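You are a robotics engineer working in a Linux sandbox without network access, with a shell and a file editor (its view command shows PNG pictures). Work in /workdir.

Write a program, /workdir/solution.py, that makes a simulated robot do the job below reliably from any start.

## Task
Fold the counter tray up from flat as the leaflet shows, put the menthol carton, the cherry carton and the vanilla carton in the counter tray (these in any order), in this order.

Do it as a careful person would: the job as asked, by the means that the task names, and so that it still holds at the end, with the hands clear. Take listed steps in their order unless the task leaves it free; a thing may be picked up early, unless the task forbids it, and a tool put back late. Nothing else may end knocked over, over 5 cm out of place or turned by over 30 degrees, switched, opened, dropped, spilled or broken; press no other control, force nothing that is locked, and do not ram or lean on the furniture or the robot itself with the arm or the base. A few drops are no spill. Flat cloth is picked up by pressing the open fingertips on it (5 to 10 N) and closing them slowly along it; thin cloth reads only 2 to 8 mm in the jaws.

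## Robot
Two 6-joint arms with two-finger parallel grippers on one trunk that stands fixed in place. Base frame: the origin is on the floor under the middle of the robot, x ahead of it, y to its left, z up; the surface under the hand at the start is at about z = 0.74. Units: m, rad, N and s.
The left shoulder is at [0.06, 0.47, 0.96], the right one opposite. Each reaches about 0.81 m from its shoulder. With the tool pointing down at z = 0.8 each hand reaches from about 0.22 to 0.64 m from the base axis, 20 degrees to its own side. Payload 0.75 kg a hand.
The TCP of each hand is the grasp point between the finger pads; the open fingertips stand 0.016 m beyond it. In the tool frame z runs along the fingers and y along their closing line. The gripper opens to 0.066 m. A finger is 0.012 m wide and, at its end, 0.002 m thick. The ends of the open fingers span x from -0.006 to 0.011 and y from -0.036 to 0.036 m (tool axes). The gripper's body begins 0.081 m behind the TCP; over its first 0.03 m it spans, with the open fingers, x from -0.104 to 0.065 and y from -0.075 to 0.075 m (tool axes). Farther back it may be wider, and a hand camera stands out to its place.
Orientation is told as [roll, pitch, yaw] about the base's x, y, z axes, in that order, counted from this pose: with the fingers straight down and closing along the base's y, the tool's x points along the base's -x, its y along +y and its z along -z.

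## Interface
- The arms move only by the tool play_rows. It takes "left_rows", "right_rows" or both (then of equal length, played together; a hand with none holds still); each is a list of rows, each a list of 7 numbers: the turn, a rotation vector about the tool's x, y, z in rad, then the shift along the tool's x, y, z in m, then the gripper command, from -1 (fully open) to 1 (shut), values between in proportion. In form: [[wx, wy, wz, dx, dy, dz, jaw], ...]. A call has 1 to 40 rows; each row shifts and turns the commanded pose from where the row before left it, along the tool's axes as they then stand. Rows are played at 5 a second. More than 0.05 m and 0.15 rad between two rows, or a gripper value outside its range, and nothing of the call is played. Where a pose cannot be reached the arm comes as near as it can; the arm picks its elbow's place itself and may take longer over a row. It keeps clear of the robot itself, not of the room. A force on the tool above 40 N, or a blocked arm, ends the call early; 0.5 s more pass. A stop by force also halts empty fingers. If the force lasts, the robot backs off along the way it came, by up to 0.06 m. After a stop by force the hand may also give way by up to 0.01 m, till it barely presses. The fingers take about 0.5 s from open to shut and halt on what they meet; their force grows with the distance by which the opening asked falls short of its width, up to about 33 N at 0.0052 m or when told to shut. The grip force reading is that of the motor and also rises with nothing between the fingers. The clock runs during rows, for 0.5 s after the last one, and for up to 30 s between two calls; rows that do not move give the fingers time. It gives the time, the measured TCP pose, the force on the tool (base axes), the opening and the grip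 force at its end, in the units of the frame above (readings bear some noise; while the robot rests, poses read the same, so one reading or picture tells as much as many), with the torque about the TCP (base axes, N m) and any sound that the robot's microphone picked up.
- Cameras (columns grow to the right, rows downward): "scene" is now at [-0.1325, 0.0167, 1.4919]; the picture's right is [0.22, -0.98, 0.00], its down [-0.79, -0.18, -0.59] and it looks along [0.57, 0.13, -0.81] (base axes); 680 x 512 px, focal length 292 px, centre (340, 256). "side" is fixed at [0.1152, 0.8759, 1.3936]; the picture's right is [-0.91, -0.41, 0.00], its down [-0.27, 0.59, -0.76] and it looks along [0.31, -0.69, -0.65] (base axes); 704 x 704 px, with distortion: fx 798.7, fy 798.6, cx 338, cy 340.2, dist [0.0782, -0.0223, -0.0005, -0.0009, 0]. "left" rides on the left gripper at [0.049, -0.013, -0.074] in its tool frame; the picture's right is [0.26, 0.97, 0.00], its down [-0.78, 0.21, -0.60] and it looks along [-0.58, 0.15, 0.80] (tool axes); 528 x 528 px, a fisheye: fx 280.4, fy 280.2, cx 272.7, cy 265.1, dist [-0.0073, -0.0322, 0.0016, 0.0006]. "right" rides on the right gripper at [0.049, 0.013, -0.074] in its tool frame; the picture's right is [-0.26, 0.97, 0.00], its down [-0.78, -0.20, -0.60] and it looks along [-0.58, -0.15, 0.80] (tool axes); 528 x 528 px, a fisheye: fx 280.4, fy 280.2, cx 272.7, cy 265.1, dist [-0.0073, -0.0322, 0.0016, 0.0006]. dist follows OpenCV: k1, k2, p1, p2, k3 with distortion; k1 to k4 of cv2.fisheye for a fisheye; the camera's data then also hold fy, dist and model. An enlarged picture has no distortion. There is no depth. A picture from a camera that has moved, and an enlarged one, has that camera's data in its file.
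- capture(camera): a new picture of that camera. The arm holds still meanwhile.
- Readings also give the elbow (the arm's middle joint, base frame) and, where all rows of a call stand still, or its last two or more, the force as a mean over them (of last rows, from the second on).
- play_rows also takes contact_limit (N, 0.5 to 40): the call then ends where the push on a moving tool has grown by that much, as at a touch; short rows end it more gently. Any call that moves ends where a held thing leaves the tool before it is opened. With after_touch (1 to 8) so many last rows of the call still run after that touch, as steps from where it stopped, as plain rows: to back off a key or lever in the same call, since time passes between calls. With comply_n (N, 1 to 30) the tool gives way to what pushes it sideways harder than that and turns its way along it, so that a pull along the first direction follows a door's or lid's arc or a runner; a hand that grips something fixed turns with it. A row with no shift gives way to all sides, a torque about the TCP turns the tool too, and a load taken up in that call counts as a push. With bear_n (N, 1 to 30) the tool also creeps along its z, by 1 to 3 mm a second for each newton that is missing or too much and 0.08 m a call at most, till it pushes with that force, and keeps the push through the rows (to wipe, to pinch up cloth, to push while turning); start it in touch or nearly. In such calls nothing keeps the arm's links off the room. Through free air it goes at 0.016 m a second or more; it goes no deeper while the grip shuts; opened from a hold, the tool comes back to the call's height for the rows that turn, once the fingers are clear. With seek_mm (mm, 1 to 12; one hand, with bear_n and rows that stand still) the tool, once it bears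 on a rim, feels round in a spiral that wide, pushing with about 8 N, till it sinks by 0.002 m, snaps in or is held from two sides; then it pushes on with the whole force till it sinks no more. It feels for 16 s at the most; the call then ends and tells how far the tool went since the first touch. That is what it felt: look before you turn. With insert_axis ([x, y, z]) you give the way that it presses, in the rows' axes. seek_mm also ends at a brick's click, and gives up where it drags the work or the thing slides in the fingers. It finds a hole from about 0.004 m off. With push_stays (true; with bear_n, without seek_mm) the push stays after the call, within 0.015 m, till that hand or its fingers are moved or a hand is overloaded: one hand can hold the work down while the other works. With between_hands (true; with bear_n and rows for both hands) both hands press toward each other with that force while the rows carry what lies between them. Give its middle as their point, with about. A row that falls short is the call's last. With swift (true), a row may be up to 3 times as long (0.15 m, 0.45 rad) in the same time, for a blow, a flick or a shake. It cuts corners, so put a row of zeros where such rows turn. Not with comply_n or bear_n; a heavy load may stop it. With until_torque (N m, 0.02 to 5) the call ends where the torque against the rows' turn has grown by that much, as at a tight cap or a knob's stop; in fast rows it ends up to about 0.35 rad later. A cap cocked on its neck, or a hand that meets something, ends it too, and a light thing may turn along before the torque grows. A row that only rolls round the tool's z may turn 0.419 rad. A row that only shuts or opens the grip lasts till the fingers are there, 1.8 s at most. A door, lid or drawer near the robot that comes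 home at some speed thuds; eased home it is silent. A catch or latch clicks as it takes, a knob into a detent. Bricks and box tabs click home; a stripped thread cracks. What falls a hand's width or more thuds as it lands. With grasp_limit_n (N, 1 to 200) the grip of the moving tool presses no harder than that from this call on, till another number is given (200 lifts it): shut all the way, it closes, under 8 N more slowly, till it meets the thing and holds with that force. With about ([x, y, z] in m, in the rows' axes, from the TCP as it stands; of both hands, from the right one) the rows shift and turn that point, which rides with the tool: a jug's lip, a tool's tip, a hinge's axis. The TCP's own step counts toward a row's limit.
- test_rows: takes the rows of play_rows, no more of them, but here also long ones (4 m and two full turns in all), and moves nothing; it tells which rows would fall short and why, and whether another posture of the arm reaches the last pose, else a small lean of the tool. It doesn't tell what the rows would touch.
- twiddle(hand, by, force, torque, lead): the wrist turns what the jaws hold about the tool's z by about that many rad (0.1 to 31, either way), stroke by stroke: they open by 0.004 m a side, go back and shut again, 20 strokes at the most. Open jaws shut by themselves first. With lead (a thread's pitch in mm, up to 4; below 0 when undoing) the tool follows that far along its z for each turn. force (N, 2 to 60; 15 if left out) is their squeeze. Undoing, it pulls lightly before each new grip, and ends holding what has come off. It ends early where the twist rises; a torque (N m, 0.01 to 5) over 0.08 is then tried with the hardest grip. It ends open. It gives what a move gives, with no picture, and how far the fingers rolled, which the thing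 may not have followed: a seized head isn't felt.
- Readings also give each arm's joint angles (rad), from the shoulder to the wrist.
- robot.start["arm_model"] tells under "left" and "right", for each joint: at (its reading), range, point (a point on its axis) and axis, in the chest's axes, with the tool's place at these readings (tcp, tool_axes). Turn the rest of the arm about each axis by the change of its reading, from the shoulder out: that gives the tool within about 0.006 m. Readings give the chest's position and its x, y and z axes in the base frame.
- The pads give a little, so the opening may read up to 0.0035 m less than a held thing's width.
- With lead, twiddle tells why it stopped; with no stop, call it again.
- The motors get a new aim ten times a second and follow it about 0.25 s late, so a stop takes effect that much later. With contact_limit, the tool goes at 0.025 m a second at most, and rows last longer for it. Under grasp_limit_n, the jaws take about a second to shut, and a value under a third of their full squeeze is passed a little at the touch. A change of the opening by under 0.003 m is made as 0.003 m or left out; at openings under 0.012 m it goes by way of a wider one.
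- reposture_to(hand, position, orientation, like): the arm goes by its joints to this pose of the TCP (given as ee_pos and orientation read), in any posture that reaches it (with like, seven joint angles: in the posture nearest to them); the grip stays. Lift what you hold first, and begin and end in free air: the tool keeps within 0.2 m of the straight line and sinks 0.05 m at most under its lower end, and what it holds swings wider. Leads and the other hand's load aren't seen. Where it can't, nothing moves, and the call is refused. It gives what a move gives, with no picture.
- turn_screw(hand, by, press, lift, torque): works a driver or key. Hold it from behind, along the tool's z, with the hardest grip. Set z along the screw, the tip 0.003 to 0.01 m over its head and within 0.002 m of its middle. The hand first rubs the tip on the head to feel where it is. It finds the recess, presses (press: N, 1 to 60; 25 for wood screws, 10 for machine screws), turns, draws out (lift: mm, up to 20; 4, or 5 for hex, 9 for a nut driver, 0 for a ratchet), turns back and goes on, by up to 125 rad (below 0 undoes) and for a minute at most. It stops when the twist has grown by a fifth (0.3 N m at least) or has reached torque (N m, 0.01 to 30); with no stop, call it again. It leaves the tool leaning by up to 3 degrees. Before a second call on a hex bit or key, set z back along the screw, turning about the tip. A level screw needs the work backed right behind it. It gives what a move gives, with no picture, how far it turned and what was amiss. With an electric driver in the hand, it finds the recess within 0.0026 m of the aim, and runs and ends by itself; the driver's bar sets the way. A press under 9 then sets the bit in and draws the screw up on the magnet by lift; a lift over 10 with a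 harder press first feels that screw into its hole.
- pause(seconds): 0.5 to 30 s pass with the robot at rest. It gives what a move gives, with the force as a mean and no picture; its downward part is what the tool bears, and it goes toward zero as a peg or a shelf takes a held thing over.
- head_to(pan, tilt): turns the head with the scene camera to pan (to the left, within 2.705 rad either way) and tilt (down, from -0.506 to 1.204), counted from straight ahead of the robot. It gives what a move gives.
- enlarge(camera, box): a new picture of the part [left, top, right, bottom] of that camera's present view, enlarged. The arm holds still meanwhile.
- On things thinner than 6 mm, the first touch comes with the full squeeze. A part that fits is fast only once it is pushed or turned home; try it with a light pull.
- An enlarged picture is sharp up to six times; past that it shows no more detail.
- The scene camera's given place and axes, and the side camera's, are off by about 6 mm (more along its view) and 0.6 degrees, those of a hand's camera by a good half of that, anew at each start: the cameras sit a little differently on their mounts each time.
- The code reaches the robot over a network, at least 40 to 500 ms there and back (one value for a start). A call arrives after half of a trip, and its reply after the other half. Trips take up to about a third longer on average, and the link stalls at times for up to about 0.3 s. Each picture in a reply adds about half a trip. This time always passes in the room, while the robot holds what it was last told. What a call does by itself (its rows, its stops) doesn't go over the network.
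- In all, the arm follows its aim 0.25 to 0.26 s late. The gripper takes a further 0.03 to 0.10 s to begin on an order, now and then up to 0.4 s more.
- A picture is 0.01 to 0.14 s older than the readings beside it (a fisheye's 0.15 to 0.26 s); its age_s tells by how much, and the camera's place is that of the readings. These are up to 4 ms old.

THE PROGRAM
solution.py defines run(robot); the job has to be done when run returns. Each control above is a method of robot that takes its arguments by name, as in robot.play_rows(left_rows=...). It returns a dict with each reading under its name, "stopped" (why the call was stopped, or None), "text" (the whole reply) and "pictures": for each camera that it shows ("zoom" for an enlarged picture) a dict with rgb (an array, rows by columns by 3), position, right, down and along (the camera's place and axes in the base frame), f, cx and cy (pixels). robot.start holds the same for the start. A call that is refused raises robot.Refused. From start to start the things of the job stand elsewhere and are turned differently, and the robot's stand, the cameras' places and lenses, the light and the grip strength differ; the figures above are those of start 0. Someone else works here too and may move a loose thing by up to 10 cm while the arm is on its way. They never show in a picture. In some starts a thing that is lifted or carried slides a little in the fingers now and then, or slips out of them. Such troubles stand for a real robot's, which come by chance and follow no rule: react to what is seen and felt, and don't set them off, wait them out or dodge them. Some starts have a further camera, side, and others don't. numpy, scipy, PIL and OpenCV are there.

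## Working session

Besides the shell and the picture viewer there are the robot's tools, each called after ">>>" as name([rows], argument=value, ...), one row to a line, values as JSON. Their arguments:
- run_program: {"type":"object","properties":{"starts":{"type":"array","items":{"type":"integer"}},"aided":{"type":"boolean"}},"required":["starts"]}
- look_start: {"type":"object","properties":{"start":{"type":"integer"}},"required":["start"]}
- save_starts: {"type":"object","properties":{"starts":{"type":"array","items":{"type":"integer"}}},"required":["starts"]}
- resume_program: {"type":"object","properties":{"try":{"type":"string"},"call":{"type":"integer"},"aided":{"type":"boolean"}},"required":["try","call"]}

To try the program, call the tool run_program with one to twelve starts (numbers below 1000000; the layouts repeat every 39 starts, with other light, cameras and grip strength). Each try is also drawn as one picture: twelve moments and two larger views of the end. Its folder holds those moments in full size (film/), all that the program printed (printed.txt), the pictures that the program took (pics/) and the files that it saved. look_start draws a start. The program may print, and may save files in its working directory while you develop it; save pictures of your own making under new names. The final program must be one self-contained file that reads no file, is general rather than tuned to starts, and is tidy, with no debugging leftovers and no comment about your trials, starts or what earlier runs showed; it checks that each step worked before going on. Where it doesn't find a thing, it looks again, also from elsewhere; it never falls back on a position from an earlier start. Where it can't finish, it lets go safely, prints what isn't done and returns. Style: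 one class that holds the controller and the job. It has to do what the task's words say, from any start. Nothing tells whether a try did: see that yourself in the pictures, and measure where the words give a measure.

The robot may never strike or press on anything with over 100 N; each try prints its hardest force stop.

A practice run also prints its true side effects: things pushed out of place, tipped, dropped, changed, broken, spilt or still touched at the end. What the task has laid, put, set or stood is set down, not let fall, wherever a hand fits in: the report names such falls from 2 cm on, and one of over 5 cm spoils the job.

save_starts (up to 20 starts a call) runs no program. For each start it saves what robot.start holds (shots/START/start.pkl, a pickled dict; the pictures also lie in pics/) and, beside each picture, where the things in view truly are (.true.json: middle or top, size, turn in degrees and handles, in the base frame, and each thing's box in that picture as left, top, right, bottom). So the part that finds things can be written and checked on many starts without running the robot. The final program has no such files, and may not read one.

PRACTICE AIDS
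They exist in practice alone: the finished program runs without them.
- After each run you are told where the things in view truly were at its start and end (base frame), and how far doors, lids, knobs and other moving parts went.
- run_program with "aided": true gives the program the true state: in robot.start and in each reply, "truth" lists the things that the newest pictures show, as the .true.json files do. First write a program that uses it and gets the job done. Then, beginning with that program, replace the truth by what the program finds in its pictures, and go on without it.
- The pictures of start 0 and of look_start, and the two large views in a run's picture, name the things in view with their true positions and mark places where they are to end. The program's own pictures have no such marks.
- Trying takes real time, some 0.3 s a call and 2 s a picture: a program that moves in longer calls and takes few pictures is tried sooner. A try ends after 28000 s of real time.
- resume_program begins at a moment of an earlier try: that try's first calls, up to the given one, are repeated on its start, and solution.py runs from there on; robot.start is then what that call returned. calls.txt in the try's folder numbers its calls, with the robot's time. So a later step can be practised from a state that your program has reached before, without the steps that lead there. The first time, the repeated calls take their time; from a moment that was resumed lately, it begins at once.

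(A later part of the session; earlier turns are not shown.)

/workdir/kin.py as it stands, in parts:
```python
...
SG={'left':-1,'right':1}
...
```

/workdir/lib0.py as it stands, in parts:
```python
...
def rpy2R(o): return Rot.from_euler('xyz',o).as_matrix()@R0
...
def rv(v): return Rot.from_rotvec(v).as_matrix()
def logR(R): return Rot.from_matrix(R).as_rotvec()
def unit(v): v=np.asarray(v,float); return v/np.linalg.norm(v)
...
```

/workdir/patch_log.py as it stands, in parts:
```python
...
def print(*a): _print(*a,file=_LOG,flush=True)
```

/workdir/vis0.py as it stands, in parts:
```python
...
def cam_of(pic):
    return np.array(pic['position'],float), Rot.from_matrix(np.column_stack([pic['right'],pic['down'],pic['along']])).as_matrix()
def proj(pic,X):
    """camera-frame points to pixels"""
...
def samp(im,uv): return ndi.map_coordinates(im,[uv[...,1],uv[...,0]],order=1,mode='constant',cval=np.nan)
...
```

```bash
cd /workdir; cat > an3.py <<'E'
for f in ('lib0.py','kin.py','vis0.py'): exec(open(f).read())
ims=[]
for s in (0,3,7):
  d=pickle.load(open(f'shots/{s}/start.pkl','rb'))
  for h in SG:
    pic=d['pictures'][h]; c,Rc=cam_of(pic); p=np.array(d[h+'_ee_pos']); R=rpy2R(d[h+'_orientation'])
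    print(s,h,R.T@(c-p),np.round(np.degrees(logR(R.T@Rc)),2),pic['f'],pic['cx'],pic['cy'],pic['rgb'].shape,d[h+'_finger_gap'])
    # tool plane x=0.008
    k=5000; Y,Zz=np.meshgrid(np.arange(-0.07*k,0.07*k)/k,0.03-np.arange(0,0.07*k)/k)
    X=p+np.stack([0*Y+0.008,Y,Zz],-1).reshape(-1,3)@R.T
    uv=proj(pic,(X-c)@Rc).reshape(*Y.shape,2).astype('f4')
    im=cv2.remap(pic['rgb'][...,::-1].copy(),uv[...,0],uv[...,1],cv2.INTER_CUBIC); im=(255*(im/255.)**0.6).astype('u1')
    for y in(-0.033,0.033): cv2.circle(im,(int((y+0.07)*k),int(0.014*k)),3,(0,0,255),-1)
    ims.append(im)
cv2.imwrite('v/a.png',np.vstack([np.hstack(ims[i:i+2]) for i in (0,2,4)]))
E
python3 an3.py
```

```text
0 left [ 0.0478 -0.0126 -0.0746] [-31.3  -23.93  72.42] 280.4 272.7 265.1 (528, 528, 3) 0.066
0 right [ 0.0484  0.0118 -0.0758] [-25.77 -33.29 100.75] 280.4 272.7 265.1 (528, 528, 3) 0.066
3 left [ 0.0483 -0.0125 -0.0744] [-31.21 -24.07  72.35] 280.4 272.7 265.1 (528, 528, 3) 0.0661
3 right [ 0.0479  0.0126 -0.0752] [-25.78 -33.47 100.84] 280.4 272.7 265.1 (528, 528, 3) 0.0661
7 left [ 0.0489 -0.0124 -0.0747] [-31.07 -23.95  72.42] 280.4 272.7 265.1 (528, 528, 3) 0.0661
7 right [ 0.0479  0.0131 -0.0752] [-25.61 -33.37 100.85] 280.4 272.7 265.1 (528, 528, 3) 0.0661
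```

View /workdir/v/a.png

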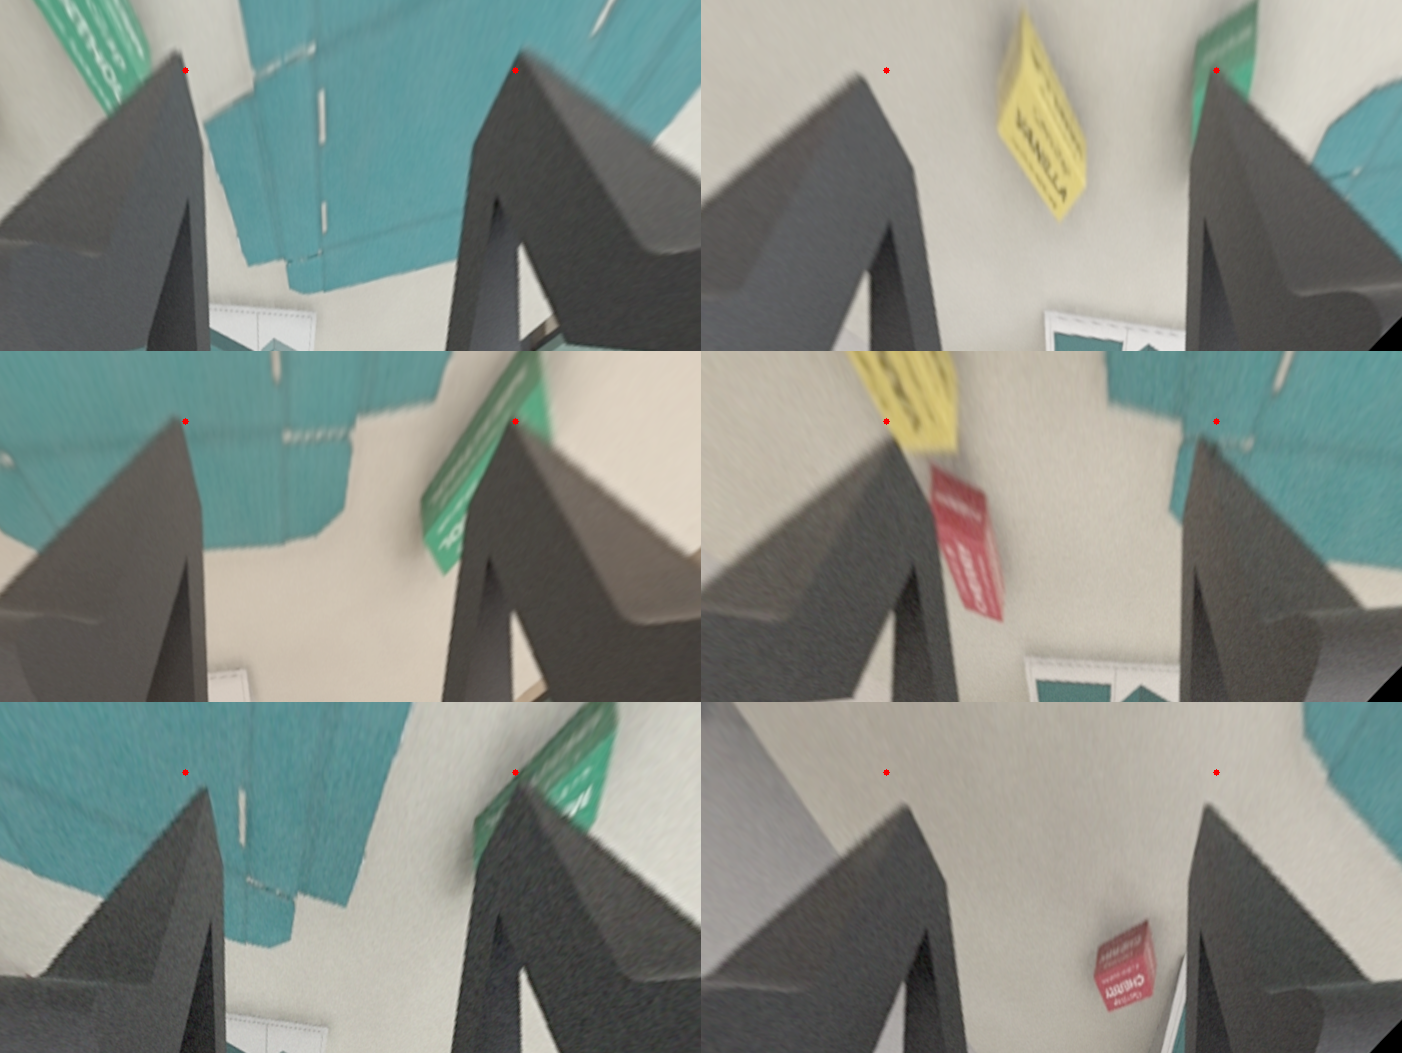

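```bash
cd /workdir; cat > an4.py <<'E'
for f in ('lib0.py','kin.py','vis0.py'): exec(open(f).read())
from scipy.optimize import least_squares
CAMP={'left':np.array([0.049,-0.013,-0.074]),'right':np.array([0.049,0.013,-0.074])}
rel={h:[] for h in SG}; pics=[]
for s in range(39):
    d=pickle.load(open(f'shots/{s}/start.pkl','rb'))
    for h in SG:
        pic=d['pictures'][h]; c,Rc=cam_of(pic); p=np.array(d[h+'_ee_pos']); R=rpy2R(d[h+'_orientation'])
        rel[h].append(np.r_[R.T@(c-p),logR(R.T@Rc)]); pics.append((h,pic,d[h+'_finger_gap']))
for h in SG: print(h,np.mean(rel[h],0),np.std(rel[h],0))
CAMR={h:rv(np.mean(rel[h],0)[3:]) for h in SG}
CAMP={h:np.mean(rel[h],0)[:3] for h in SG}
def model(m,gap):
    xa,xb,za,ya,t,a1,b1,a2,b2=m; P=[];T=[];N=[]
    for sg in(-1,1):
        y=gap/2+ya
        for p0,d,ts,n in (((xa,y+t,za),(a1,b1,-1),np.linspace(.003,.028,12),(0,1,0)),((xa,y,za),(xb-xa,0,0),np.linspace(.2,.8,5),(0,-1,0)),((xb,y,za),(-a2,b2,-1),np.linspace(.004,.05,12),(0,-1,0))):
            for k in ts: P.append((np.array(p0)+k*np.array(d))*[1,sg,1]); T.append(unit(d)*[1,sg,1]); N.append(np.array(n)*[1,sg,1])
    return np.array(P),np.array(T),np.array(N)
def px(h,pic,P,x): return proj(pic,(P-CAMP[h]-x[:3])@(rv(x[3:])@CAMR[h]))
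def normals(h,pic,P,T,N,x):
    uv=px(h,pic,P,x); t=px(h,pic,P+T*1e-4,x)-uv; t/=np.linalg.norm(t,axis=1)[:,None]; n=np.c_[t[:,1],-t[:,0]]
    return uv,n*np.sign(((px(h,pic,P+N*1e-4,x)-uv)*n).sum(1))[:,None]
def search(h,pic,m,gap,x,rg):
    P,T,N=model(m,gap); uv,n=normals(h,pic,P,T,N,x)
    if 'L' not in pic: pic['L']=cv2.GaussianBlur(pic['rgb'].astype('f4').max(2),(0,0),0.7)
    s=np.arange(-rg-3,rg+3.1,0.5); a=np.nan_to_num(samp(pic['L'],uv[:,None]+s[None,:,None]*n[:,None]))
    g=(a[:,8:-4]-a[:,4:-8])*(a[:,:-12]<75); ss=s[6:-6]; k=np.clip(g.argmax(1),2,len(ss)-3); i=np.arange(len(k))
    ww=np.stack([g[i,k+d] for d in range(-2,3)],1); ww=np.maximum(ww-0.6*ww.max(1,keepdims=True),0)+1e-9
    off=ss[k]+0.5*(ww*np.arange(-2,3)).sum(1)/ww.sum(1)
    return uv+off[:,None]*n,n,g[i,k]>15
m=np.array([0.008,-0.004,0.016,0,0.001,0.3,0.45,0.35,0.07]); X=np.zeros((len(pics),6))
from scipy.sparse import lil_matrix
PR=np.r_[[0.003,0.003,0.008],[0.005]*3]
for rg in (25,20,12,8,4,3):
    obs=[search(h,pic,m,gap,X[i],rg) for i,(h,pic,gap) in enumerate(pics)]
    def f(z):
        o=[]; P=model(z[:9],0.066)[0]
        for i,(h,pic,gap) in enumerate(pics):
            x=z[9+6*i:15+6*i]; tg,n,ok=obs[i]; r=((px(h,pic,P,x)-tg)*n).sum(1)*ok/max(0.3,rg/10)
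            o.append(np.sign(r)*np.sqrt(np.log1p(r*r))); o.append(CAMR[h].T@x[:3]/PR[:3]); o.append(x[3:]/PR[3:])
        return np.concatenate(o)
    nb=58+6; S=lil_matrix((nb*len(pics),9+6*len(pics))); S[:,:9]=1
    for i in range(len(pics)): S[nb*i:nb*i+nb,9+6*i:15+6*i]=1
    s=least_squares(f,np.r_[m,X.ravel()],jac_sparsity=S,x_scale=np.r_[[1e-3]*5,[0.03]*4,np.tile([1e-3]*3+[0.005]*3,len(pics))],max_nfev=15); m=s.x[:9]; X=s.x[9:].reshape(-1,6)
    r=s.fun.reshape(-1,nb)[:,:58]; print(rg,np.round(m,5).tolist(),np.median(np.abs(r)),X.mean(0),X.std(0))
print(np.round([CAMR[h].T@X[i,:3]*1e3 for i,(h,_,_) in enumerate(pics)],1).std(0))
for st in (33,21): print(st,X[2*st]*1e3,X[2*st+1]*1e3)
print((np.abs(r)<1.2).sum(1))
E
python3 an4.py
```

```text
left [ 0.0485 -0.0127 -0.0744 -0.544  -0.4186  1.2639] [0.0006 0.0004 0.0003 0.001  0.0013 0.0011]
right [ 0.0484  0.0128 -0.0754 -0.4484 -0.5825  1.7592] [0.0006 0.0007 0.0003 0.0012 0.0012 0.0011]
25 [0.00983, 0.00065, 0.01118, -0.00167, 0.00349, 0.21639, 0.37943, 0.35177, 0.09253] 0.09525363804131923 [-0.0003  0.0001  0.0004 -0.0004  0.      0.0002] [0.0031 0.0019 0.003  0.0013 0.0007 0.0036]
20 [0.01071, 0.0017, 0.00938, -0.00251, 0.00213, 0.20427, 0.41976, 0.34953, 0.09405] 0.05950989921624639 [-0.0004  0.0001  0.0006 -0.0006  0.      0.0004] [0.003  0.0021 0.0033 0.0015 0.0008 0.0022]
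12 [0.0109, 0.00199, 0.00884, -0.00271, 0.00225, 0.20554, 0.41628, 0.34979, 0.09426] 0.08019728394210243 [-0.0005  0.0001  0.0006 -0.0009 -0.      0.0003] [0.0029 0.0021 0.0033 0.0021 0.0015 0.0029]
8 [0.01092, 0.00204, 0.00876, -0.00275, 0.00229, 0.20668, 0.41262, 0.35011, 0.09442] 0.10466852907635936 [-0.0005  0.0001  0.0007 -0.0011 -0.      0.0002] [0.0029 0.0021 0.0033 0.0025 0.0022 0.0032]
4 [0.01131, 0.00256, 0.00782, -0.0031, 0.00233, 0.20825, 0.40803, 0.35023, 0.09458] 0.17732756663121801 [-0.0005  0.      0.0007 -0.0014 -0.      0.    ] [0.0028 0.0021 0.0033 0.0031 0.0033 0.0037]
3 [0.01126, 0.00248, 0.00797, -0.00305, 0.00232, 0.20872, 0.4063, 0.34974, 0.09432] 0.23037684009449538 [-0.0005  0.      0.0007 -0.0015 -0.     -0.    ] [0.0028 0.0021 0.0033 0.0032 0.0036 0.0037]
[2.0183 1.9657 3.8743]
33 [ 3.6691  0.9864 -5.8762 -0.1656  3.6746 -2.3634] [-1.7337 -2.7746  0.6416 -1.7583 -3.2619 -3.4357]
21 [-3.9447  0.4161  6.6792 -2.2702 -0.2096 -0.7133] [ -0.2048  -0.5592   2.6166  -2.5138  -2.0299 -10.8233]
[57 57 58 58 57 57 57 57 58 58 58 58 57 57 58 57 57 58 55 58 58 57 58 58 57 58 58 56 56 58 58 58 57 58 56 58 57 58 58 58 58 56 58 58 58 58 58 56 52 58 57 56 58 57 56 58 58 58 58 58 58 58 56 58 58 56
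 58 58 56 57 58 56 55 58 57 58 55 57]
```

```bash
cd /workdir && ls && cat lib0.py kin.py patch_log.py
```

```text
an1.py
an2.py
an3.py
an4.py
cal.pkl
e1.py
e2.py
e3.py
e4.py
e5.py
e6.py
e7.py
e8.py
geo.py
kin.py
lastrun.sh
lib0.py
mont.py
ortho.py
patch_log.py
pics
poses.pkl
runs
shots
solution.py
start0
summ.py
v
vis0.py
import numpy as np, time, json, pickle
from scipy.spatial.transform import Rotation as Rot
np.set_printoptions(precision=4, suppress=True, linewidth=200)
R0=np.diag([-1.,1,-1])
def rpy2R(o): return Rot.from_euler('xyz',o).as_matrix()@R0
def R2rpy(R): return Rot.from_matrix(R@R0).as_euler('xyz')
def rv(v): return Rot.from_rotvec(v).as_matrix()
def logR(R): return Rot.from_matrix(R).as_rotvec()
def unit(v): v=np.asarray(v,float); return v/np.linalg.norm(v)
def frame(z,y):
    z=unit(z); y=np.asarray(y,float); y=unit(y-z*(y@z)); return np.column_stack([np.cross(y,z),y,z])
class Bot:
    def __init__(s,robot):
        s.r=robot; s.last=robot.start; s.truth=robot.start.get('truth')
        s.cmd={h:s.pose(h) for h in ('left','right')}
        s.jaw={h:1-2*s.last[h+'_finger_gap']/0.066 for h in s.cmd}
        s.jaw={h:float(np.clip(v,-1,1)) for h,v in s.jaw.items()}
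    def pose(s,h): return np.array(s.last[h+'_ee_pos']),rpy2R(s.last[h+'_orientation'])
    def upd(s,r):
        if 'left_ee_pos' in r: s.last=r
        s.truth=r.get('truth')
        for l in r['text'].split('\n'):
            if not l.startswith(('t:','left_','right_','chest','head pan','left joints allow','right joints allow','taken','stops so far')) and 'times; it has' not in l: print('   >>',l)
        return r
    def show(s,tag,hs=('left','right')):
        o=f'{tag} t={s.last["t"]}'
        for h in hs:
            p,R=s.pose(h); c,C=s.cmd[h]
            o+=f' | {h[0]} p={p} e={np.round((p-c)*1000,1)} a={np.round(np.degrees(logR(R@C.T)),1)} F={s.last[h+"_force"]} g={s.last[h+"_finger_gap"]}'
        print(o)
    def play(s,paths,**kw):
        n=max(len(v) for v in paths.values())
        rows={}
        for h,v in paths.items():
            v=list(v)+[v[-1]]*(n-len(v)); p,R=s.cmd[h]; rr=[]
            for q,Q,j in v:
                rr.append([*map(float,logR(R.T@Q)),*map(float,R.T@(q-p)),float(j)]); p,R=q,Q
            rows[h]=rr; s.cmd[h]=(p,R); s.jaw[h]=v[-1][2]
        for i in range(0,n,40):
            r=s.upd(s.r.play_rows(**{h+'_rows':rr[i:i+40] for h,rr in rows.items()},**kw))
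            if r['stopped']: break
        return r
    def line(s,h,p=None,R=None,jaw=None,step=0.03,astep=0.12,n=None,frm=None):
        p0,Q0=(frm or s.cmd[h])[:2]; p=p0 if p is None else np.asarray(p,float); R=Q0 if R is None else R
        jaw=s.jaw[h] if jaw is None else jaw
        w=logR(Q0.T@R)
        n=n or max(1,int(np.ceil(max(np.linalg.norm(p-p0)/step,np.linalg.norm(w)/astep))))
        return [(p0+(p-p0)*k/n,Q0@rv(w*k/n),jaw) for k in range(1,n+1)]
    def go(s,h,p=None,R=None,jaw=None,step=0.03,astep=0.12,n=None,**kw):
        return s.play({h:s.line(h,p,R,jaw,step,astep,n)},**kw)
    def cap(s,c): return s.upd(s.r.capture(camera=c))['pictures'][c]
    def zoom(s,c,box): return s.upd(s.r.enlarge(camera=c,box=[int(b) for b in box]))['pictures']['zoom']
    def thing(s,n):
        for t in s.truth or []:
            if t['name']==n: return t
    def angles(s):
        t=s.thing('counter tray')
        return ((str(t['centre'])+f" yaw {t['yaw']} tilt {t['tilt']} ") if t else '')+' '.join(''.join(w[0] for w in t['name'].split()[2:])+f"={t['now']:.0f}" for t in sorted(s.truth,key=lambda t:t['name']) if 'now' in t)
    def zoom_at(s,c,p,half):
        pic=s.r.start['pictures'].get(c) if not hasattr(s,'pics') or c not in s.pics else s.pics[c]
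        d=np.asarray(p)-pic['position']; z=d@pic['along']
        x=pic['cx']+pic['f']*(d@pic['right'])/z; y=pic['cy']+pic['f']*(d@pic['down'])/z; w=pic['f']*half/z
        H,W=pic['rgb'].shape[:2]
        return s.zoom(c,[max(0,x-w),max(0,y-w*H/W),min(W,x+w),min(H,y+w*H/W)])
def Rx(a): c,s=np.cos(a),np.sin(a); return np.array([[1,0,0],[0,c,-s],[0,s,c]])
def Ry(a): c,s=np.cos(a),np.sin(a); return np.array([[c,0,s],[0,1,0],[-s,0,c]])
def Rz(a): c,s=np.cos(a),np.sin(a); return np.array([[c,-s,0],[s,c,0],[0,0,1]])
SG={'left':-1,'right':1}
L1=np.hypot(0.3,0.06); A1=np.arctan2(0.06,0.3); L2=0.3; L3=0.2
PERM=np.array([[0,0,1],[0,1,0],[-1,0,0.]])
QLO=np.array([-3.054,-1.815,0.035,-3.054,-1.83,-3.054]); QHI=np.array([3.054,1.2217,3.107,3.054,2.199,3.054])
def shoulder(h): return np.array([0.06,-0.47*SG[h],0.96])
def fk(h,q):
    s=SG[h]; A=Rz(s*q[0]); e=shoulder(h)+A@Ry(q[1]+A1)@[0,0,L1]; F=A@Ry(q[1]+q[2]-np.pi/2); w=e+F[:,0]*L2
    R=F@Rx(s*q[3])@Ry(q[4])@Rx(s*q[5])@PERM
    return w+L3*R[:,2],R,e,w
def ik(h,p,R):
    s=SG[h]; w=p-L3*R[:,2]-shoulder(h); az=np.arctan2(w[1],w[0]); r=np.hypot(w[0],w[1]); d=np.hypot(r,w[2])
    if d>L1+L2-1e-4: return None
    el=np.arctan2(w[2],r); q2=np.pi/2-el-np.arccos((L1**2+d*d-L2**2)/(2*L1*d))-A1
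    pit=-el+np.arccos((L2**2+d*d-L1**2)/(2*L2*d))
    G=(Rz(az)@Ry(pit)).T@R@PERM.T
    return np.array([s*az,q2,pit-q2+np.pi/2,s*np.arctan2(G[1,0],-G[2,0]),np.arccos(np.clip(G[0,0],-1,1)),s*np.arctan2(G[0,1],G[0,2])])
def q6(q7): return np.delete(np.array(q7),2)
_LOG=open('log.txt','w')
_print=print
def print(*a): _print(*a,file=_LOG,flush=True)
```

```bash
cd /workdir && cat vis0.py an2.py an4.py mont.py lastrun.sh; ls runs
```

```text
import cv2
from scipy import ndimage as ndi
def cam_of(pic):
    return np.array(pic['position'],float), Rot.from_matrix(np.column_stack([pic['right'],pic['down'],pic['along']])).as_matrix()
def proj(pic,X):
    """camera-frame points to pixels"""
    f=pic['f']; fy=pic.get('fy',f); m=pic.get('model')
    if m=='fisheye':
        r=np.hypot(X[:,0],X[:,1])+1e-12; th=np.arctan2(r,X[:,2]); k=pic['dist']; t2=th*th
        s=th*(1+t2*(k[0]+t2*(k[1]+t2*(k[2]+t2*k[3]))))/r
        x,y=X[:,0]*s,X[:,1]*s
    else:
        x,y=X[:,0]/X[:,2],X[:,1]/X[:,2]
        if m=='radial':
            k=pic['dist']; r2=x*x+y*y; s=1+k[0]*r2+k[1]*r2*r2+k[4]*r2**3
            x,y=x*s+2*k[2]*x*y+k[3]*(r2+2*x*x),y*s+k[2]*(r2+2*y*y)+2*k[3]*x*y
    return np.column_stack([pic['cx']+f*x,pic['cy']+fy*y])
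QUAD=np.array([(0,115),(112.45,115),(112.45,113),(144,111),(168.9,97.3),(168.9,68.3),(168.9,59.3),(226,56.3),(226,0)])/1000
SLOT=np.array([(106.2,19.8),(106.2,45.4),(110.8,45.4),(110.8,19.8),(106.2,19.8)])/1000
def outline(step=0.004):
    P=[];N=[]
    for poly,sg in ((QUAD,1),(SLOT,-1)):
        for a,b in zip(poly[:-1],poly[1:]):
            L=np.linalg.norm(b-a); n=int(L/step)
            d=(b-a)/L
            for k in range(n):
                p=a+(b-a)*(k+0.5)/n
                if p[0]>0.225 and 0.018<p[1]<0.047: continue
                for su in(1,-1):
                    for sv in(1,-1):
                        P.append([su*p[0],sv*p[1],0.003]); N.append([-su*d[1]*sg,sv*d[0]*sg,0])
    return np.array(P),np.array(N)
def samp(im,uv): return ndi.map_coordinates(im,[uv[...,1],uv[...,0]],order=1,mode='constant',cval=np.nan)
def fit_flat(pic,c,Rc,ranges=(30,20,12,8,5,4,3,3),dbg=None):
    """camera pose (c,Rc) in the tray frame"""
    rgb=pic['rgb'].astype('f4'); T=cv2.GaussianBlur(rgb[...,1]-rgb[...,0],(0,0),0.8); L=cv2.GaussianBlur(rgb.mean(2),(0,0),0.8)
    P,N=outline()
    lvl=np.percentile(T[T>15],50) if (T>15).sum()>100 else 30; tab=np.percentile(L,80)
    for rg in ranges:
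        X=(P-c)@Rc; uv=proj(pic,X); tn=np.cross(N,[0,0,1]); t=proj(pic,(P+tn*1e-3-c)@Rc)-uv; t/=np.linalg.norm(t,axis=1)[:,None]
        n=np.column_stack([t[:,1],-t[:,0]]); n*=np.sign(((proj(pic,(P+N*1e-3-c)@Rc)-uv)*n).sum(1))[:,None]
        s=np.arange(-rg-4,rg+4.1,0.5); S=uv[:,None]+s[None,:,None]*n[:,None]
        a=samp(T,S); l=samp(L,S)
        g=np.nan_to_num(a[:,6:-10]-a[:,10:-6]); ok=(a[:,:-16]>0.5*lvl)&(np.maximum(l[:,16:],l[:,13:-3])>0.6*tab)
        g=g*ok; ss=s[8:-8]
        k=np.argmax(g*(1-0.3*np.abs(ss)/rg),1); i=np.arange(len(k)); good=(g[i,k]>0.35*lvl)&(k>0)&(k<len(ss)-1)&(X[:,2]>0.25*np.linalg.norm(X,axis=1))
        km=np.clip(k,2,len(ss)-3); ww=np.stack([g[i,km+d] for d in range(-2,3)],1); ww=np.maximum(ww-0.6*ww.max(1,keepdims=True),0)+1e-9
        off=ss[km]+0.5*(ww*np.arange(-2,3)).sum(1)/ww.sum(1)
        tgt=uv+off[:,None]*n
        for it in range(3):
            res=lambda d:((proj(pic,(P[good]-c-d[:3])@(rv(d[3:])@Rc))-tgt[good])*n[good]).sum(1)
            r=res(np.zeros(6)); J=np.column_stack([(res(np.eye(6)[j]*1e-5)-r)/1e-5 for j in range(6)])
            sc=max(0.5,rg/5); w=1/(1+(r/sc)**2)
            H=J.T@(J*w[:,None])/sc**2+np.diag([1/0.01**2]*3+[1/0.05**2]*3)
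            d=-np.linalg.solve(H,J.T@(w*r)/sc**2); c=c+d[:3]; Rc=rv(d[3:])@Rc
    if dbg is not None:
        im=pic['rgb'][...,::-1].copy()
        for p,g_ in zip(proj(pic,(P-c)@Rc),good): cv2.circle(im,tuple(np.round(p).astype(int).tolist()),1,(0,0,255) if g_ else (255,0,0),-1)
        dbg.append(im)
    return c,Rc,int((np.abs(r)<1.2).sum()),float(np.median(np.abs(r))),np.sqrt(np.diag(np.linalg.inv(H)))
for f in ('lib0.py','kin.py','vis0.py'): exec(open(f).read())
from scipy.optimize import least_squares
res=pickle.load(open('cal.pkl','rb'))
def jac(h,q):
    p,R,_,_=fk(h,q); J=[]
    for j in range(6):
        p2,R2,_,_=fk(h,q+np.eye(6)[j]*1e-6); J.append(np.r_[p2-p,logR(R2@R.T)]/1e-6)
    return np.array(J).T
def grav(h,q):
    def E(q):
        p,R,e,w=fk(h,q); return 9.81*(0.8*e[2]*0.6+0.9*(e[2]+w[2])/2+0.9*(w+0.085*R[:,2]-0.012*R[:,0])[2])
    return np.array([(E(q+np.eye(6)[j]*1e-6)-E(q))/1e-6 for j in range(6)])
for st,data in res.items():
  for h in SG:
    recs=[r for r in data if r['h']==h and 'true' in r and r['true'][2]>90 and r['true'][3][:3].max()<1.0e-3]
    Q=[ik(h,np.array(r['read'][h+'_ee_pos']),rpy2R(r['read'][h+'_orientation'])) for r in recs]
    G=[grav(h,q) for q in Q]
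    S=[np.clip((ik(h,*r['cmd'])-q)/0.004,-1,1) for r,q in zip(recs,Q)]
    for mode in range(3):
        def f(x):
            o=[]
            for r,q,g,s in zip(recs,Q,G,S):
                p,R,_,_=fk(h,q+x[:6]-(mode>0)*x[12:18]*g-(mode>1)*x[18:24]*s)
                p=p+R@x[6:9]; R=R@rv(x[9:12]); 
                o+=[*(r['true'][0]-p)/0.0005,*logR(r['true'][1]@R.T)/0.002]
            return np.r_[o,x/np.r_[[0.03]*6,[0.003]*3,[0.008]*3,[0.03]*6,[0.01]*6]]
        s=least_squares(f,np.zeros(24)); r=s.fun[:-24].reshape(-1,6)
        print(st,h,len(recs),mode,'rms mm',np.round(r[:,:3].std(0)*0.5,2),'deg',np.round(np.degrees(r[:,3:].std(0)*0.002),2))
    x=s.x; print('   off',np.round(np.degrees(x[:6]),2),'cam',np.round(x[6:9]*1e3,1),np.round(np.degrees(x[9:12]),2),'flex',np.round(np.degrees(x[12:18]),2),'bl',np.round(np.degrees(x[18:]),2),'meanG',np.round(np.mean(G,0),2))
    recs=[r for r in data if r['h']==h]
    qc=np.array([ik(h,*r['cmd']) for r in recs]); qm=np.array([ik(h,np.array(r['read'][h+'_ee_pos']),rpy2R(r['read'][h+'_orientation'])) for r in recs])
    dq=np.diff(qm,axis=0); e=(qc-qm)[1:]
    for j in range(6):
        a=e[dq[:,j]>0.008,j]; b_=e[dq[:,j]<-0.008,j]
        print(f'     j{j} +: {a.mean()*1e3:.1f}±{a.std()*1e3:.1f}  -: {b_.mean()*1e3:.1f}±{b_.std()*1e3:.1f}',end='')
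    print()
    tau=np.array([jac(h,q).T@np.r_[r['read'][h+'_force'],r['read'][h+'_wrist_torque']] for r,q in zip(recs,qm)]); e=qc-qm
    print('    k',[np.round(np.polyfit(e[:,j],tau[:,j],1),2) for j in range(6)],[round(np.corrcoef(e[:,j],tau[:,j])[0,1],2) for j in range(6)])
for f in ('lib0.py','kin.py','vis0.py'): exec(open(f).read())
from scipy.optimize import least_squares
CAMP={'left':np.array([0.049,-0.013,-0.074]),'right':np.array([0.049,0.013,-0.074])}
rel={h:[] for h in SG}; pics=[]
for s in range(39):
    d=pickle.load(open(f'shots/{s}/start.pkl','rb'))
    for h in SG:
        pic=d['pictures'][h]; c,Rc=cam_of(pic); p=np.array(d[h+'_ee_pos']); R=rpy2R(d[h+'_orientation'])
        rel[h].append(np.r_[R.T@(c-p),logR(R.T@Rc)]); pics.append((h,pic,d[h+'_finger_gap']))
for h in SG: print(h,np.mean(rel[h],0),np.std(rel[h],0))
CAMR={h:rv(np.mean(rel[h],0)[3:]) for h in SG}
CAMP={h:np.mean(rel[h],0)[:3] for h in SG}
def model(m,gap):
    xa,xb,za,ya,t,a1,b1,a2,b2=m; P=[];T=[];N=[]
    for sg in(-1,1):
        y=gap/2+ya
        for p0,d,ts,n in (((xa,y+t,za),(a1,b1,-1),np.linspace(.003,.028,12),(0,1,0)),((xa,y,za),(xb-xa,0,0),np.linspace(.2,.8,5),(0,-1,0)),((xb,y,za),(-a2,b2,-1),np.linspace(.004,.05,12),(0,-1,0))):
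            for k in ts: P.append((np.array(p0)+k*np.array(d))*[1,sg,1]); T.append(unit(d)*[1,sg,1]); N.append(np.array(n)*[1,sg,1])
    return np.array(P),np.array(T),np.array(N)
def px(h,pic,P,x): return proj(pic,(P-CAMP[h]-x[:3])@(rv(x[3:])@CAMR[h]))
def normals(h,pic,P,T,N,x):
    uv=px(h,pic,P,x); t=px(h,pic,P+T*1e-4,x)-uv; t/=np.linalg.norm(t,axis=1)[:,None]; n=np.c_[t[:,1],-t[:,0]]
    return uv,n*np.sign(((px(h,pic,P+N*1e-4,x)-uv)*n).sum(1))[:,None]
def search(h,pic,m,gap,x,rg):
    P,T,N=model(m,gap); uv,n=normals(h,pic,P,T,N,x)
    if 'L' not in pic: pic['L']=cv2.GaussianBlur(pic['rgb'].astype('f4').max(2),(0,0),0.7)
    s=np.arange(-rg-3,rg+3.1,0.5); a=np.nan_to_num(samp(pic['L'],uv[:,None]+s[None,:,None]*n[:,None]))
    g=(a[:,8:-4]-a[:,4:-8])*(a[:,:-12]<75); ss=s[6:-6]; k=np.clip(g.argmax(1),2,len(ss)-3); i=np.arange(len(k))
    ww=np.stack([g[i,k+d] for d in range(-2,3)],1); ww=np.maximum(ww-0.6*ww.max(1,keepdims=True),0)+1e-9
    off=ss[k]+0.5*(ww*np.arange(-2,3)).sum(1)/ww.sum(1)
    return uv+off[:,None]*n,n,g[i,k]>15
m=np.array([0.008,-0.004,0.016,0,0.001,0.3,0.45,0.35,0.07]); X=np.zeros((len(pics),6))
from scipy.sparse import lil_matrix
PR=np.r_[[0.003,0.003,0.008],[0.005]*3]
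for rg in (25,20,12,8,4,3):
    obs=[search(h,pic,m,gap,X[i],rg) for i,(h,pic,gap) in enumerate(pics)]
    def f(z):
        o=[]; P=model(z[:9],0.066)[0]
        for i,(h,pic,gap) in enumerate(pics):
            x=z[9+6*i:15+6*i]; tg,n,ok=obs[i]; r=((px(h,pic,P,x)-tg)*n).sum(1)*ok/max(0.3,rg/10)
            o.append(np.sign(r)*np.sqrt(np.log1p(r*r))); o.append(CAMR[h].T@x[:3]/PR[:3]); o.append(x[3:]/PR[3:])
        return np.concatenate(o)
    nb=58+6; S=lil_matrix((nb*len(pics),9+6*len(pics))); S[:,:9]=1
    for i in range(len(pics)): S[nb*i:nb*i+nb,9+6*i:15+6*i]=1
    s=least_squares(f,np.r_[m,X.ravel()],jac_sparsity=S,x_scale=np.r_[[1e-3]*5,[0.03]*4,np.tile([1e-3]*3+[0.005]*3,len(pics))],max_nfev=15); m=s.x[:9]; X=s.x[9:].reshape(-1,6)
    r=s.fun.reshape(-1,nb)[:,:58]; print(rg,np.round(m,5).tolist(),np.median(np.abs(r)),X.mean(0),X.std(0))
print(np.round([CAMR[h].T@X[i,:3]*1e3 for i,(h,_,_) in enumerate(pics)],1).std(0))
for st in (33,21): print(st,X[2*st]*1e3,X[2*st+1]*1e3)
print((np.abs(r)<1.2).sum(1))
import sys,cv2,numpy as np,glob
# usage: mont.py dir pattern cols scale [indices]
d,pat,cols,sc=sys.argv[1],sys.argv[2],int(sys.argv[3]),float(sys.argv[4])
import re
fs=sorted([f for f in glob.glob(d+'/pics/*.png') if re.search(pat,f.split('/')[-1])],key=lambda f:int(f.split('/')[-1].split('_')[0]))
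if len(sys.argv)>5: fs=[fs[int(i)] for i in sys.argv[5].split(',')]
ims=[]
for f in fs:
    im=cv2.imread(f); im=(255*(im/255.)**0.8).astype('u1'); im=cv2.resize(im,None,fx=sc,fy=sc,interpolation=cv2.INTER_AREA)
    cv2.putText(im,f.split('/')[-1][:-4],(3,14),0,0.5,(0,0,255),1); ims.append(im)
H=max(i.shape[0] for i in ims); W=max(i.shape[1] for i in ims)
ims=[cv2.copyMakeBorder(i,0,H-i.shape[0],0,W-i.shape[1],0) for i in ims]
while len(ims)%cols: ims.append(np.zeros_like(ims[0]))
cv2.imwrite('/workdir/v/a.png',np.vstack([np.hstack(ims[i:i+cols]) for i in range(0,len(ims),cols)]))
print(len(fs))
#!/bin/bash
ls -d /workdir/runs/* | tail -${1:-1}
003_start3
004_start3
005_start3
006_start3
007_start3
008_start3
009_start3
010_start21
010_start33
011_start33
012_start33
```

View /workdir/start0/pics/000_scene.png

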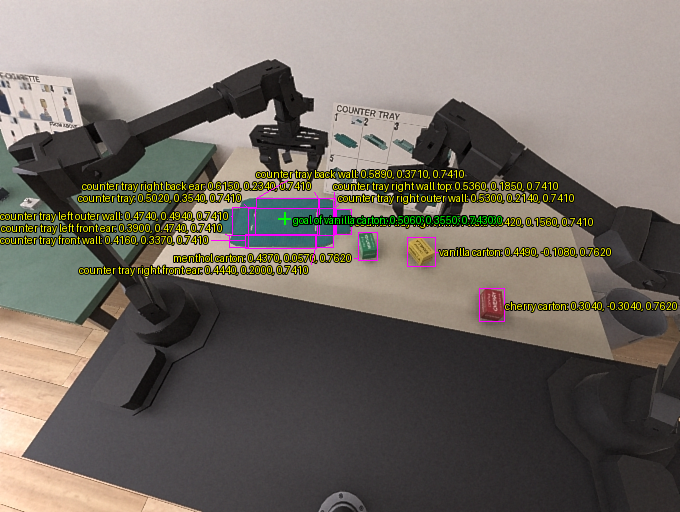

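```bash
cd /workdir && cat e8.py && python3 -c "
import json,glob
f=glob.glob('shots/33/**/*scene*.true.json',recursive=True)[0]
d=json.load(open(f))
for t in (d if isinstance(d,list) else d.get('things',d)): print(t)
" && ls shots/33 shots/33/pics && ls v
```

```text
def run(robot):
    b=Bot(robot); out=[]
    for P,tilt in (([0.36,0.1,0.82],0.1),([0.45,0.13,0.82],0.5),([0.35,0.28,0.85],0)):
        P={h:np.array(P)*[1,-SG[h],1] for h in SG}; R={h:Rx(SG[h]*tilt)@R0 for h in SG}
        b.play({h:b.line(h,P[h],R[h],1) for h in SG})
        q0={h:ik(h,*b.cmd[h]) for h in SG}
        seq=list(range(0,-50,-5))+list(range(-50,30,5))+list(range(30,-15,-5))+[-15]*4+[20]*4+[-30]*4
        for d in seq:
            qc={h:q0[h]+d*1e-3*np.array([-0.5*1,1,1,1,1,1]) for h in SG}
            b.play({h:b.line(h,*fk(h,qc[h])[:2],step=0.04) for h in SG})
            out.append((d,{h:(qc[h],ik(h,*b.pose(h)),q6(b.last[h+'_joint angles']),b.last[h+'_force'],q0[h]) for h in SG}))
    pickle.dump(out,open('out.pkl','wb'))
    robot.head_to(pan=2.5,tilt=-0.4)
{'name': 'counter tray', 'centre': [0.383, 0.014, 0.741], 'size': [0.231, 0.123, 0.003], 'yaw': 88.0, 'tilt': 0, 'foot_top_z': [0.74, 0.743], 'box': [281, 283, 359, 320]}
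{'name': 'menthol carton', 'centre': [0.546, 0.413, 0.762], 'size': [0.07, 0.044, 0.044], 'yaw': -117.0, 'tilt': 0, 'foot_top_z': [0.74, 0.784], 'box': [183, 254, 213, 278]}
{'name': 'counter tray inside', 'top': [0.379, 0.014, 0.743], 'size': [0.187, 0.096], 'yaw': 88.0}
{'name': 'cherry carton', 'centre': [0.604, -0.29, 0.762], 'size': [0.07, 0.044, 0.044], 'yaw': 134.0, 'tilt': 0, 'foot_top_z': [0.74, 0.784], 'box': [389, 228, 411, 252]}
{'name': 'vanilla carton', 'centre': [0.396, -0.309, 0.762], 'size': [0.07, 0.044, 0.044], 'yaw': -142.0, 'tilt': 0, 'foot_top_z': [0.74, 0.784], 'box': [407, 271, 436, 300]}
{'name': 'counter tray right wall top', 'centre': [0.388, 0.186, 0.741], 'moves': 'turns', 'axis': [1.0, -0.03, 0.0], 'pivot': [0.388, 0.183, 0.741], 'now': 0.0, 'shut_open': [90.0, 0.0], 'box': [260, 288, 267, 321]}
{'name': 'counter tray right outer wall', 'centre': [0.387, 0.156, 0.741], 'moves': 'turns', 'axis': [1.0, -0.03, 0.0], 'pivot': [0.386, 0.13, 0.741], 'now': 0.0, 'shut_open': [90.0, 0.0], 'box': [262, 286, 284, 322]}
{'name': 'counter tray right inner wall', 'centre': [0.389, 0.216, 0.741], 'handles': [[0.389, 0.234, 0.741]], 'moves': 'turns', 'axis': [1.0, -0.03, 0.0], 'pivot': [0.388, 0.189, 0.741], 'now': 0.0, 'shut_open': [90.0, 0.0], 'box': [243, 288, 265, 321]}
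{'name': 'counter tray right back ear', 'centre': [0.3, 0.156, 0.741], 'handles': [[0.305, 0.178, 0.741]], 'moves': 'turns', 'axis': [1.0, -0.03, 0.0], 'pivot': [0.298, 0.129, 0.741], 'now': 0.0, 'shut_open': [90.0, 0.0], 'box': [261, 321, 282, 336]}
{'name': 'counter tray right front ear', 'centre': [0.474, 0.151, 0.741], 'handles': [[0.47, 0.174, 0.741]], 'moves': 'turns', 'axis': [1.0, -0.03, 0.0], 'pivot': [0.475, 0.124, 0.741], 'now': 0.0, 'shut_open': [90.0, 0.0], 'box': [267, 274, 285, 287]}
{'name': 'counter tray back wall', 'centre': [0.295, 0.016, 0.741], 'moves': 'turns', 'axis': [0.03, 1.0, 0.0], 'pivot': [0.322, 0.015, 0.741], 'now': 0.0, 'shut_open': [90.0, 0.0], 'box': [280, 316, 360, 337]}
{'name': 'counter tray front wall', 'centre': [0.472, 0.012, 0.741], 'moves': 'turns', 'axis': [-0.03, -1.0, 0.0], 'pivot': [0.445, 0.012, 0.741], 'now': 0.0, 'shut_open': [90.0, 0.0], 'box': [285, 270, 354, 286]}
{'name': 'counter tray left inner wall', 'centre': [0.378, -0.188, 0.741], 'handles': [[0.378, -0.206, 0.741]], 'moves': 'turns', 'axis': [-1.0, 0.03, 0.0], 'pivot': [0.379, -0.162, 0.741], 'now': 0.0, 'shut_open': [90.0, 0.0], 'box': [373, 282, 395, 314]}
{'name': 'counter tray left wall top', 'centre': [0.379, -0.158, 0.741], 'moves': 'turns', 'axis': [-1.0, 0.03, 0.0], 'pivot': [0.379, -0.155, 0.741], 'now': 0.0, 'shut_open': [90.0, 0.0], 'box': [371, 282, 378, 314]}
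{'name': 'counter tray left outer wall', 'centre': [0.38, -0.129, 0.741], 'moves': 'turns', 'axis': [-1.0, 0.03, 0.0], 'pivot': [0.38, -0.102, 0.741], 'now': 0.0, 'shut_open': [90.0, 0.0], 'box': [354, 281, 377, 316]}
{'name': 'counter tray left back ear', 'centre': [0.293, -0.123, 0.741], 'handles': [[0.296, -0.146, 0.741]], 'moves': 'turns', 'axis': [-1.0, 0.03, 0.0], 'pivot': [0.292, -0.096, 0.741], 'now': 0.0, 'shut_open': [90.0, 0.0], 'box': [358, 315, 378, 331]}
shots/33:
pics
start.pkl

shots/33/pics:
000_left.json
000_left.png
000_left.true.json
000_right.json
000_right.png
000_right.true.json
000_scene.json
000_scene.png
000_scene.true.json
000_side.json
000_side.png
000_side.true.json
a.png
b.png
c.png
```

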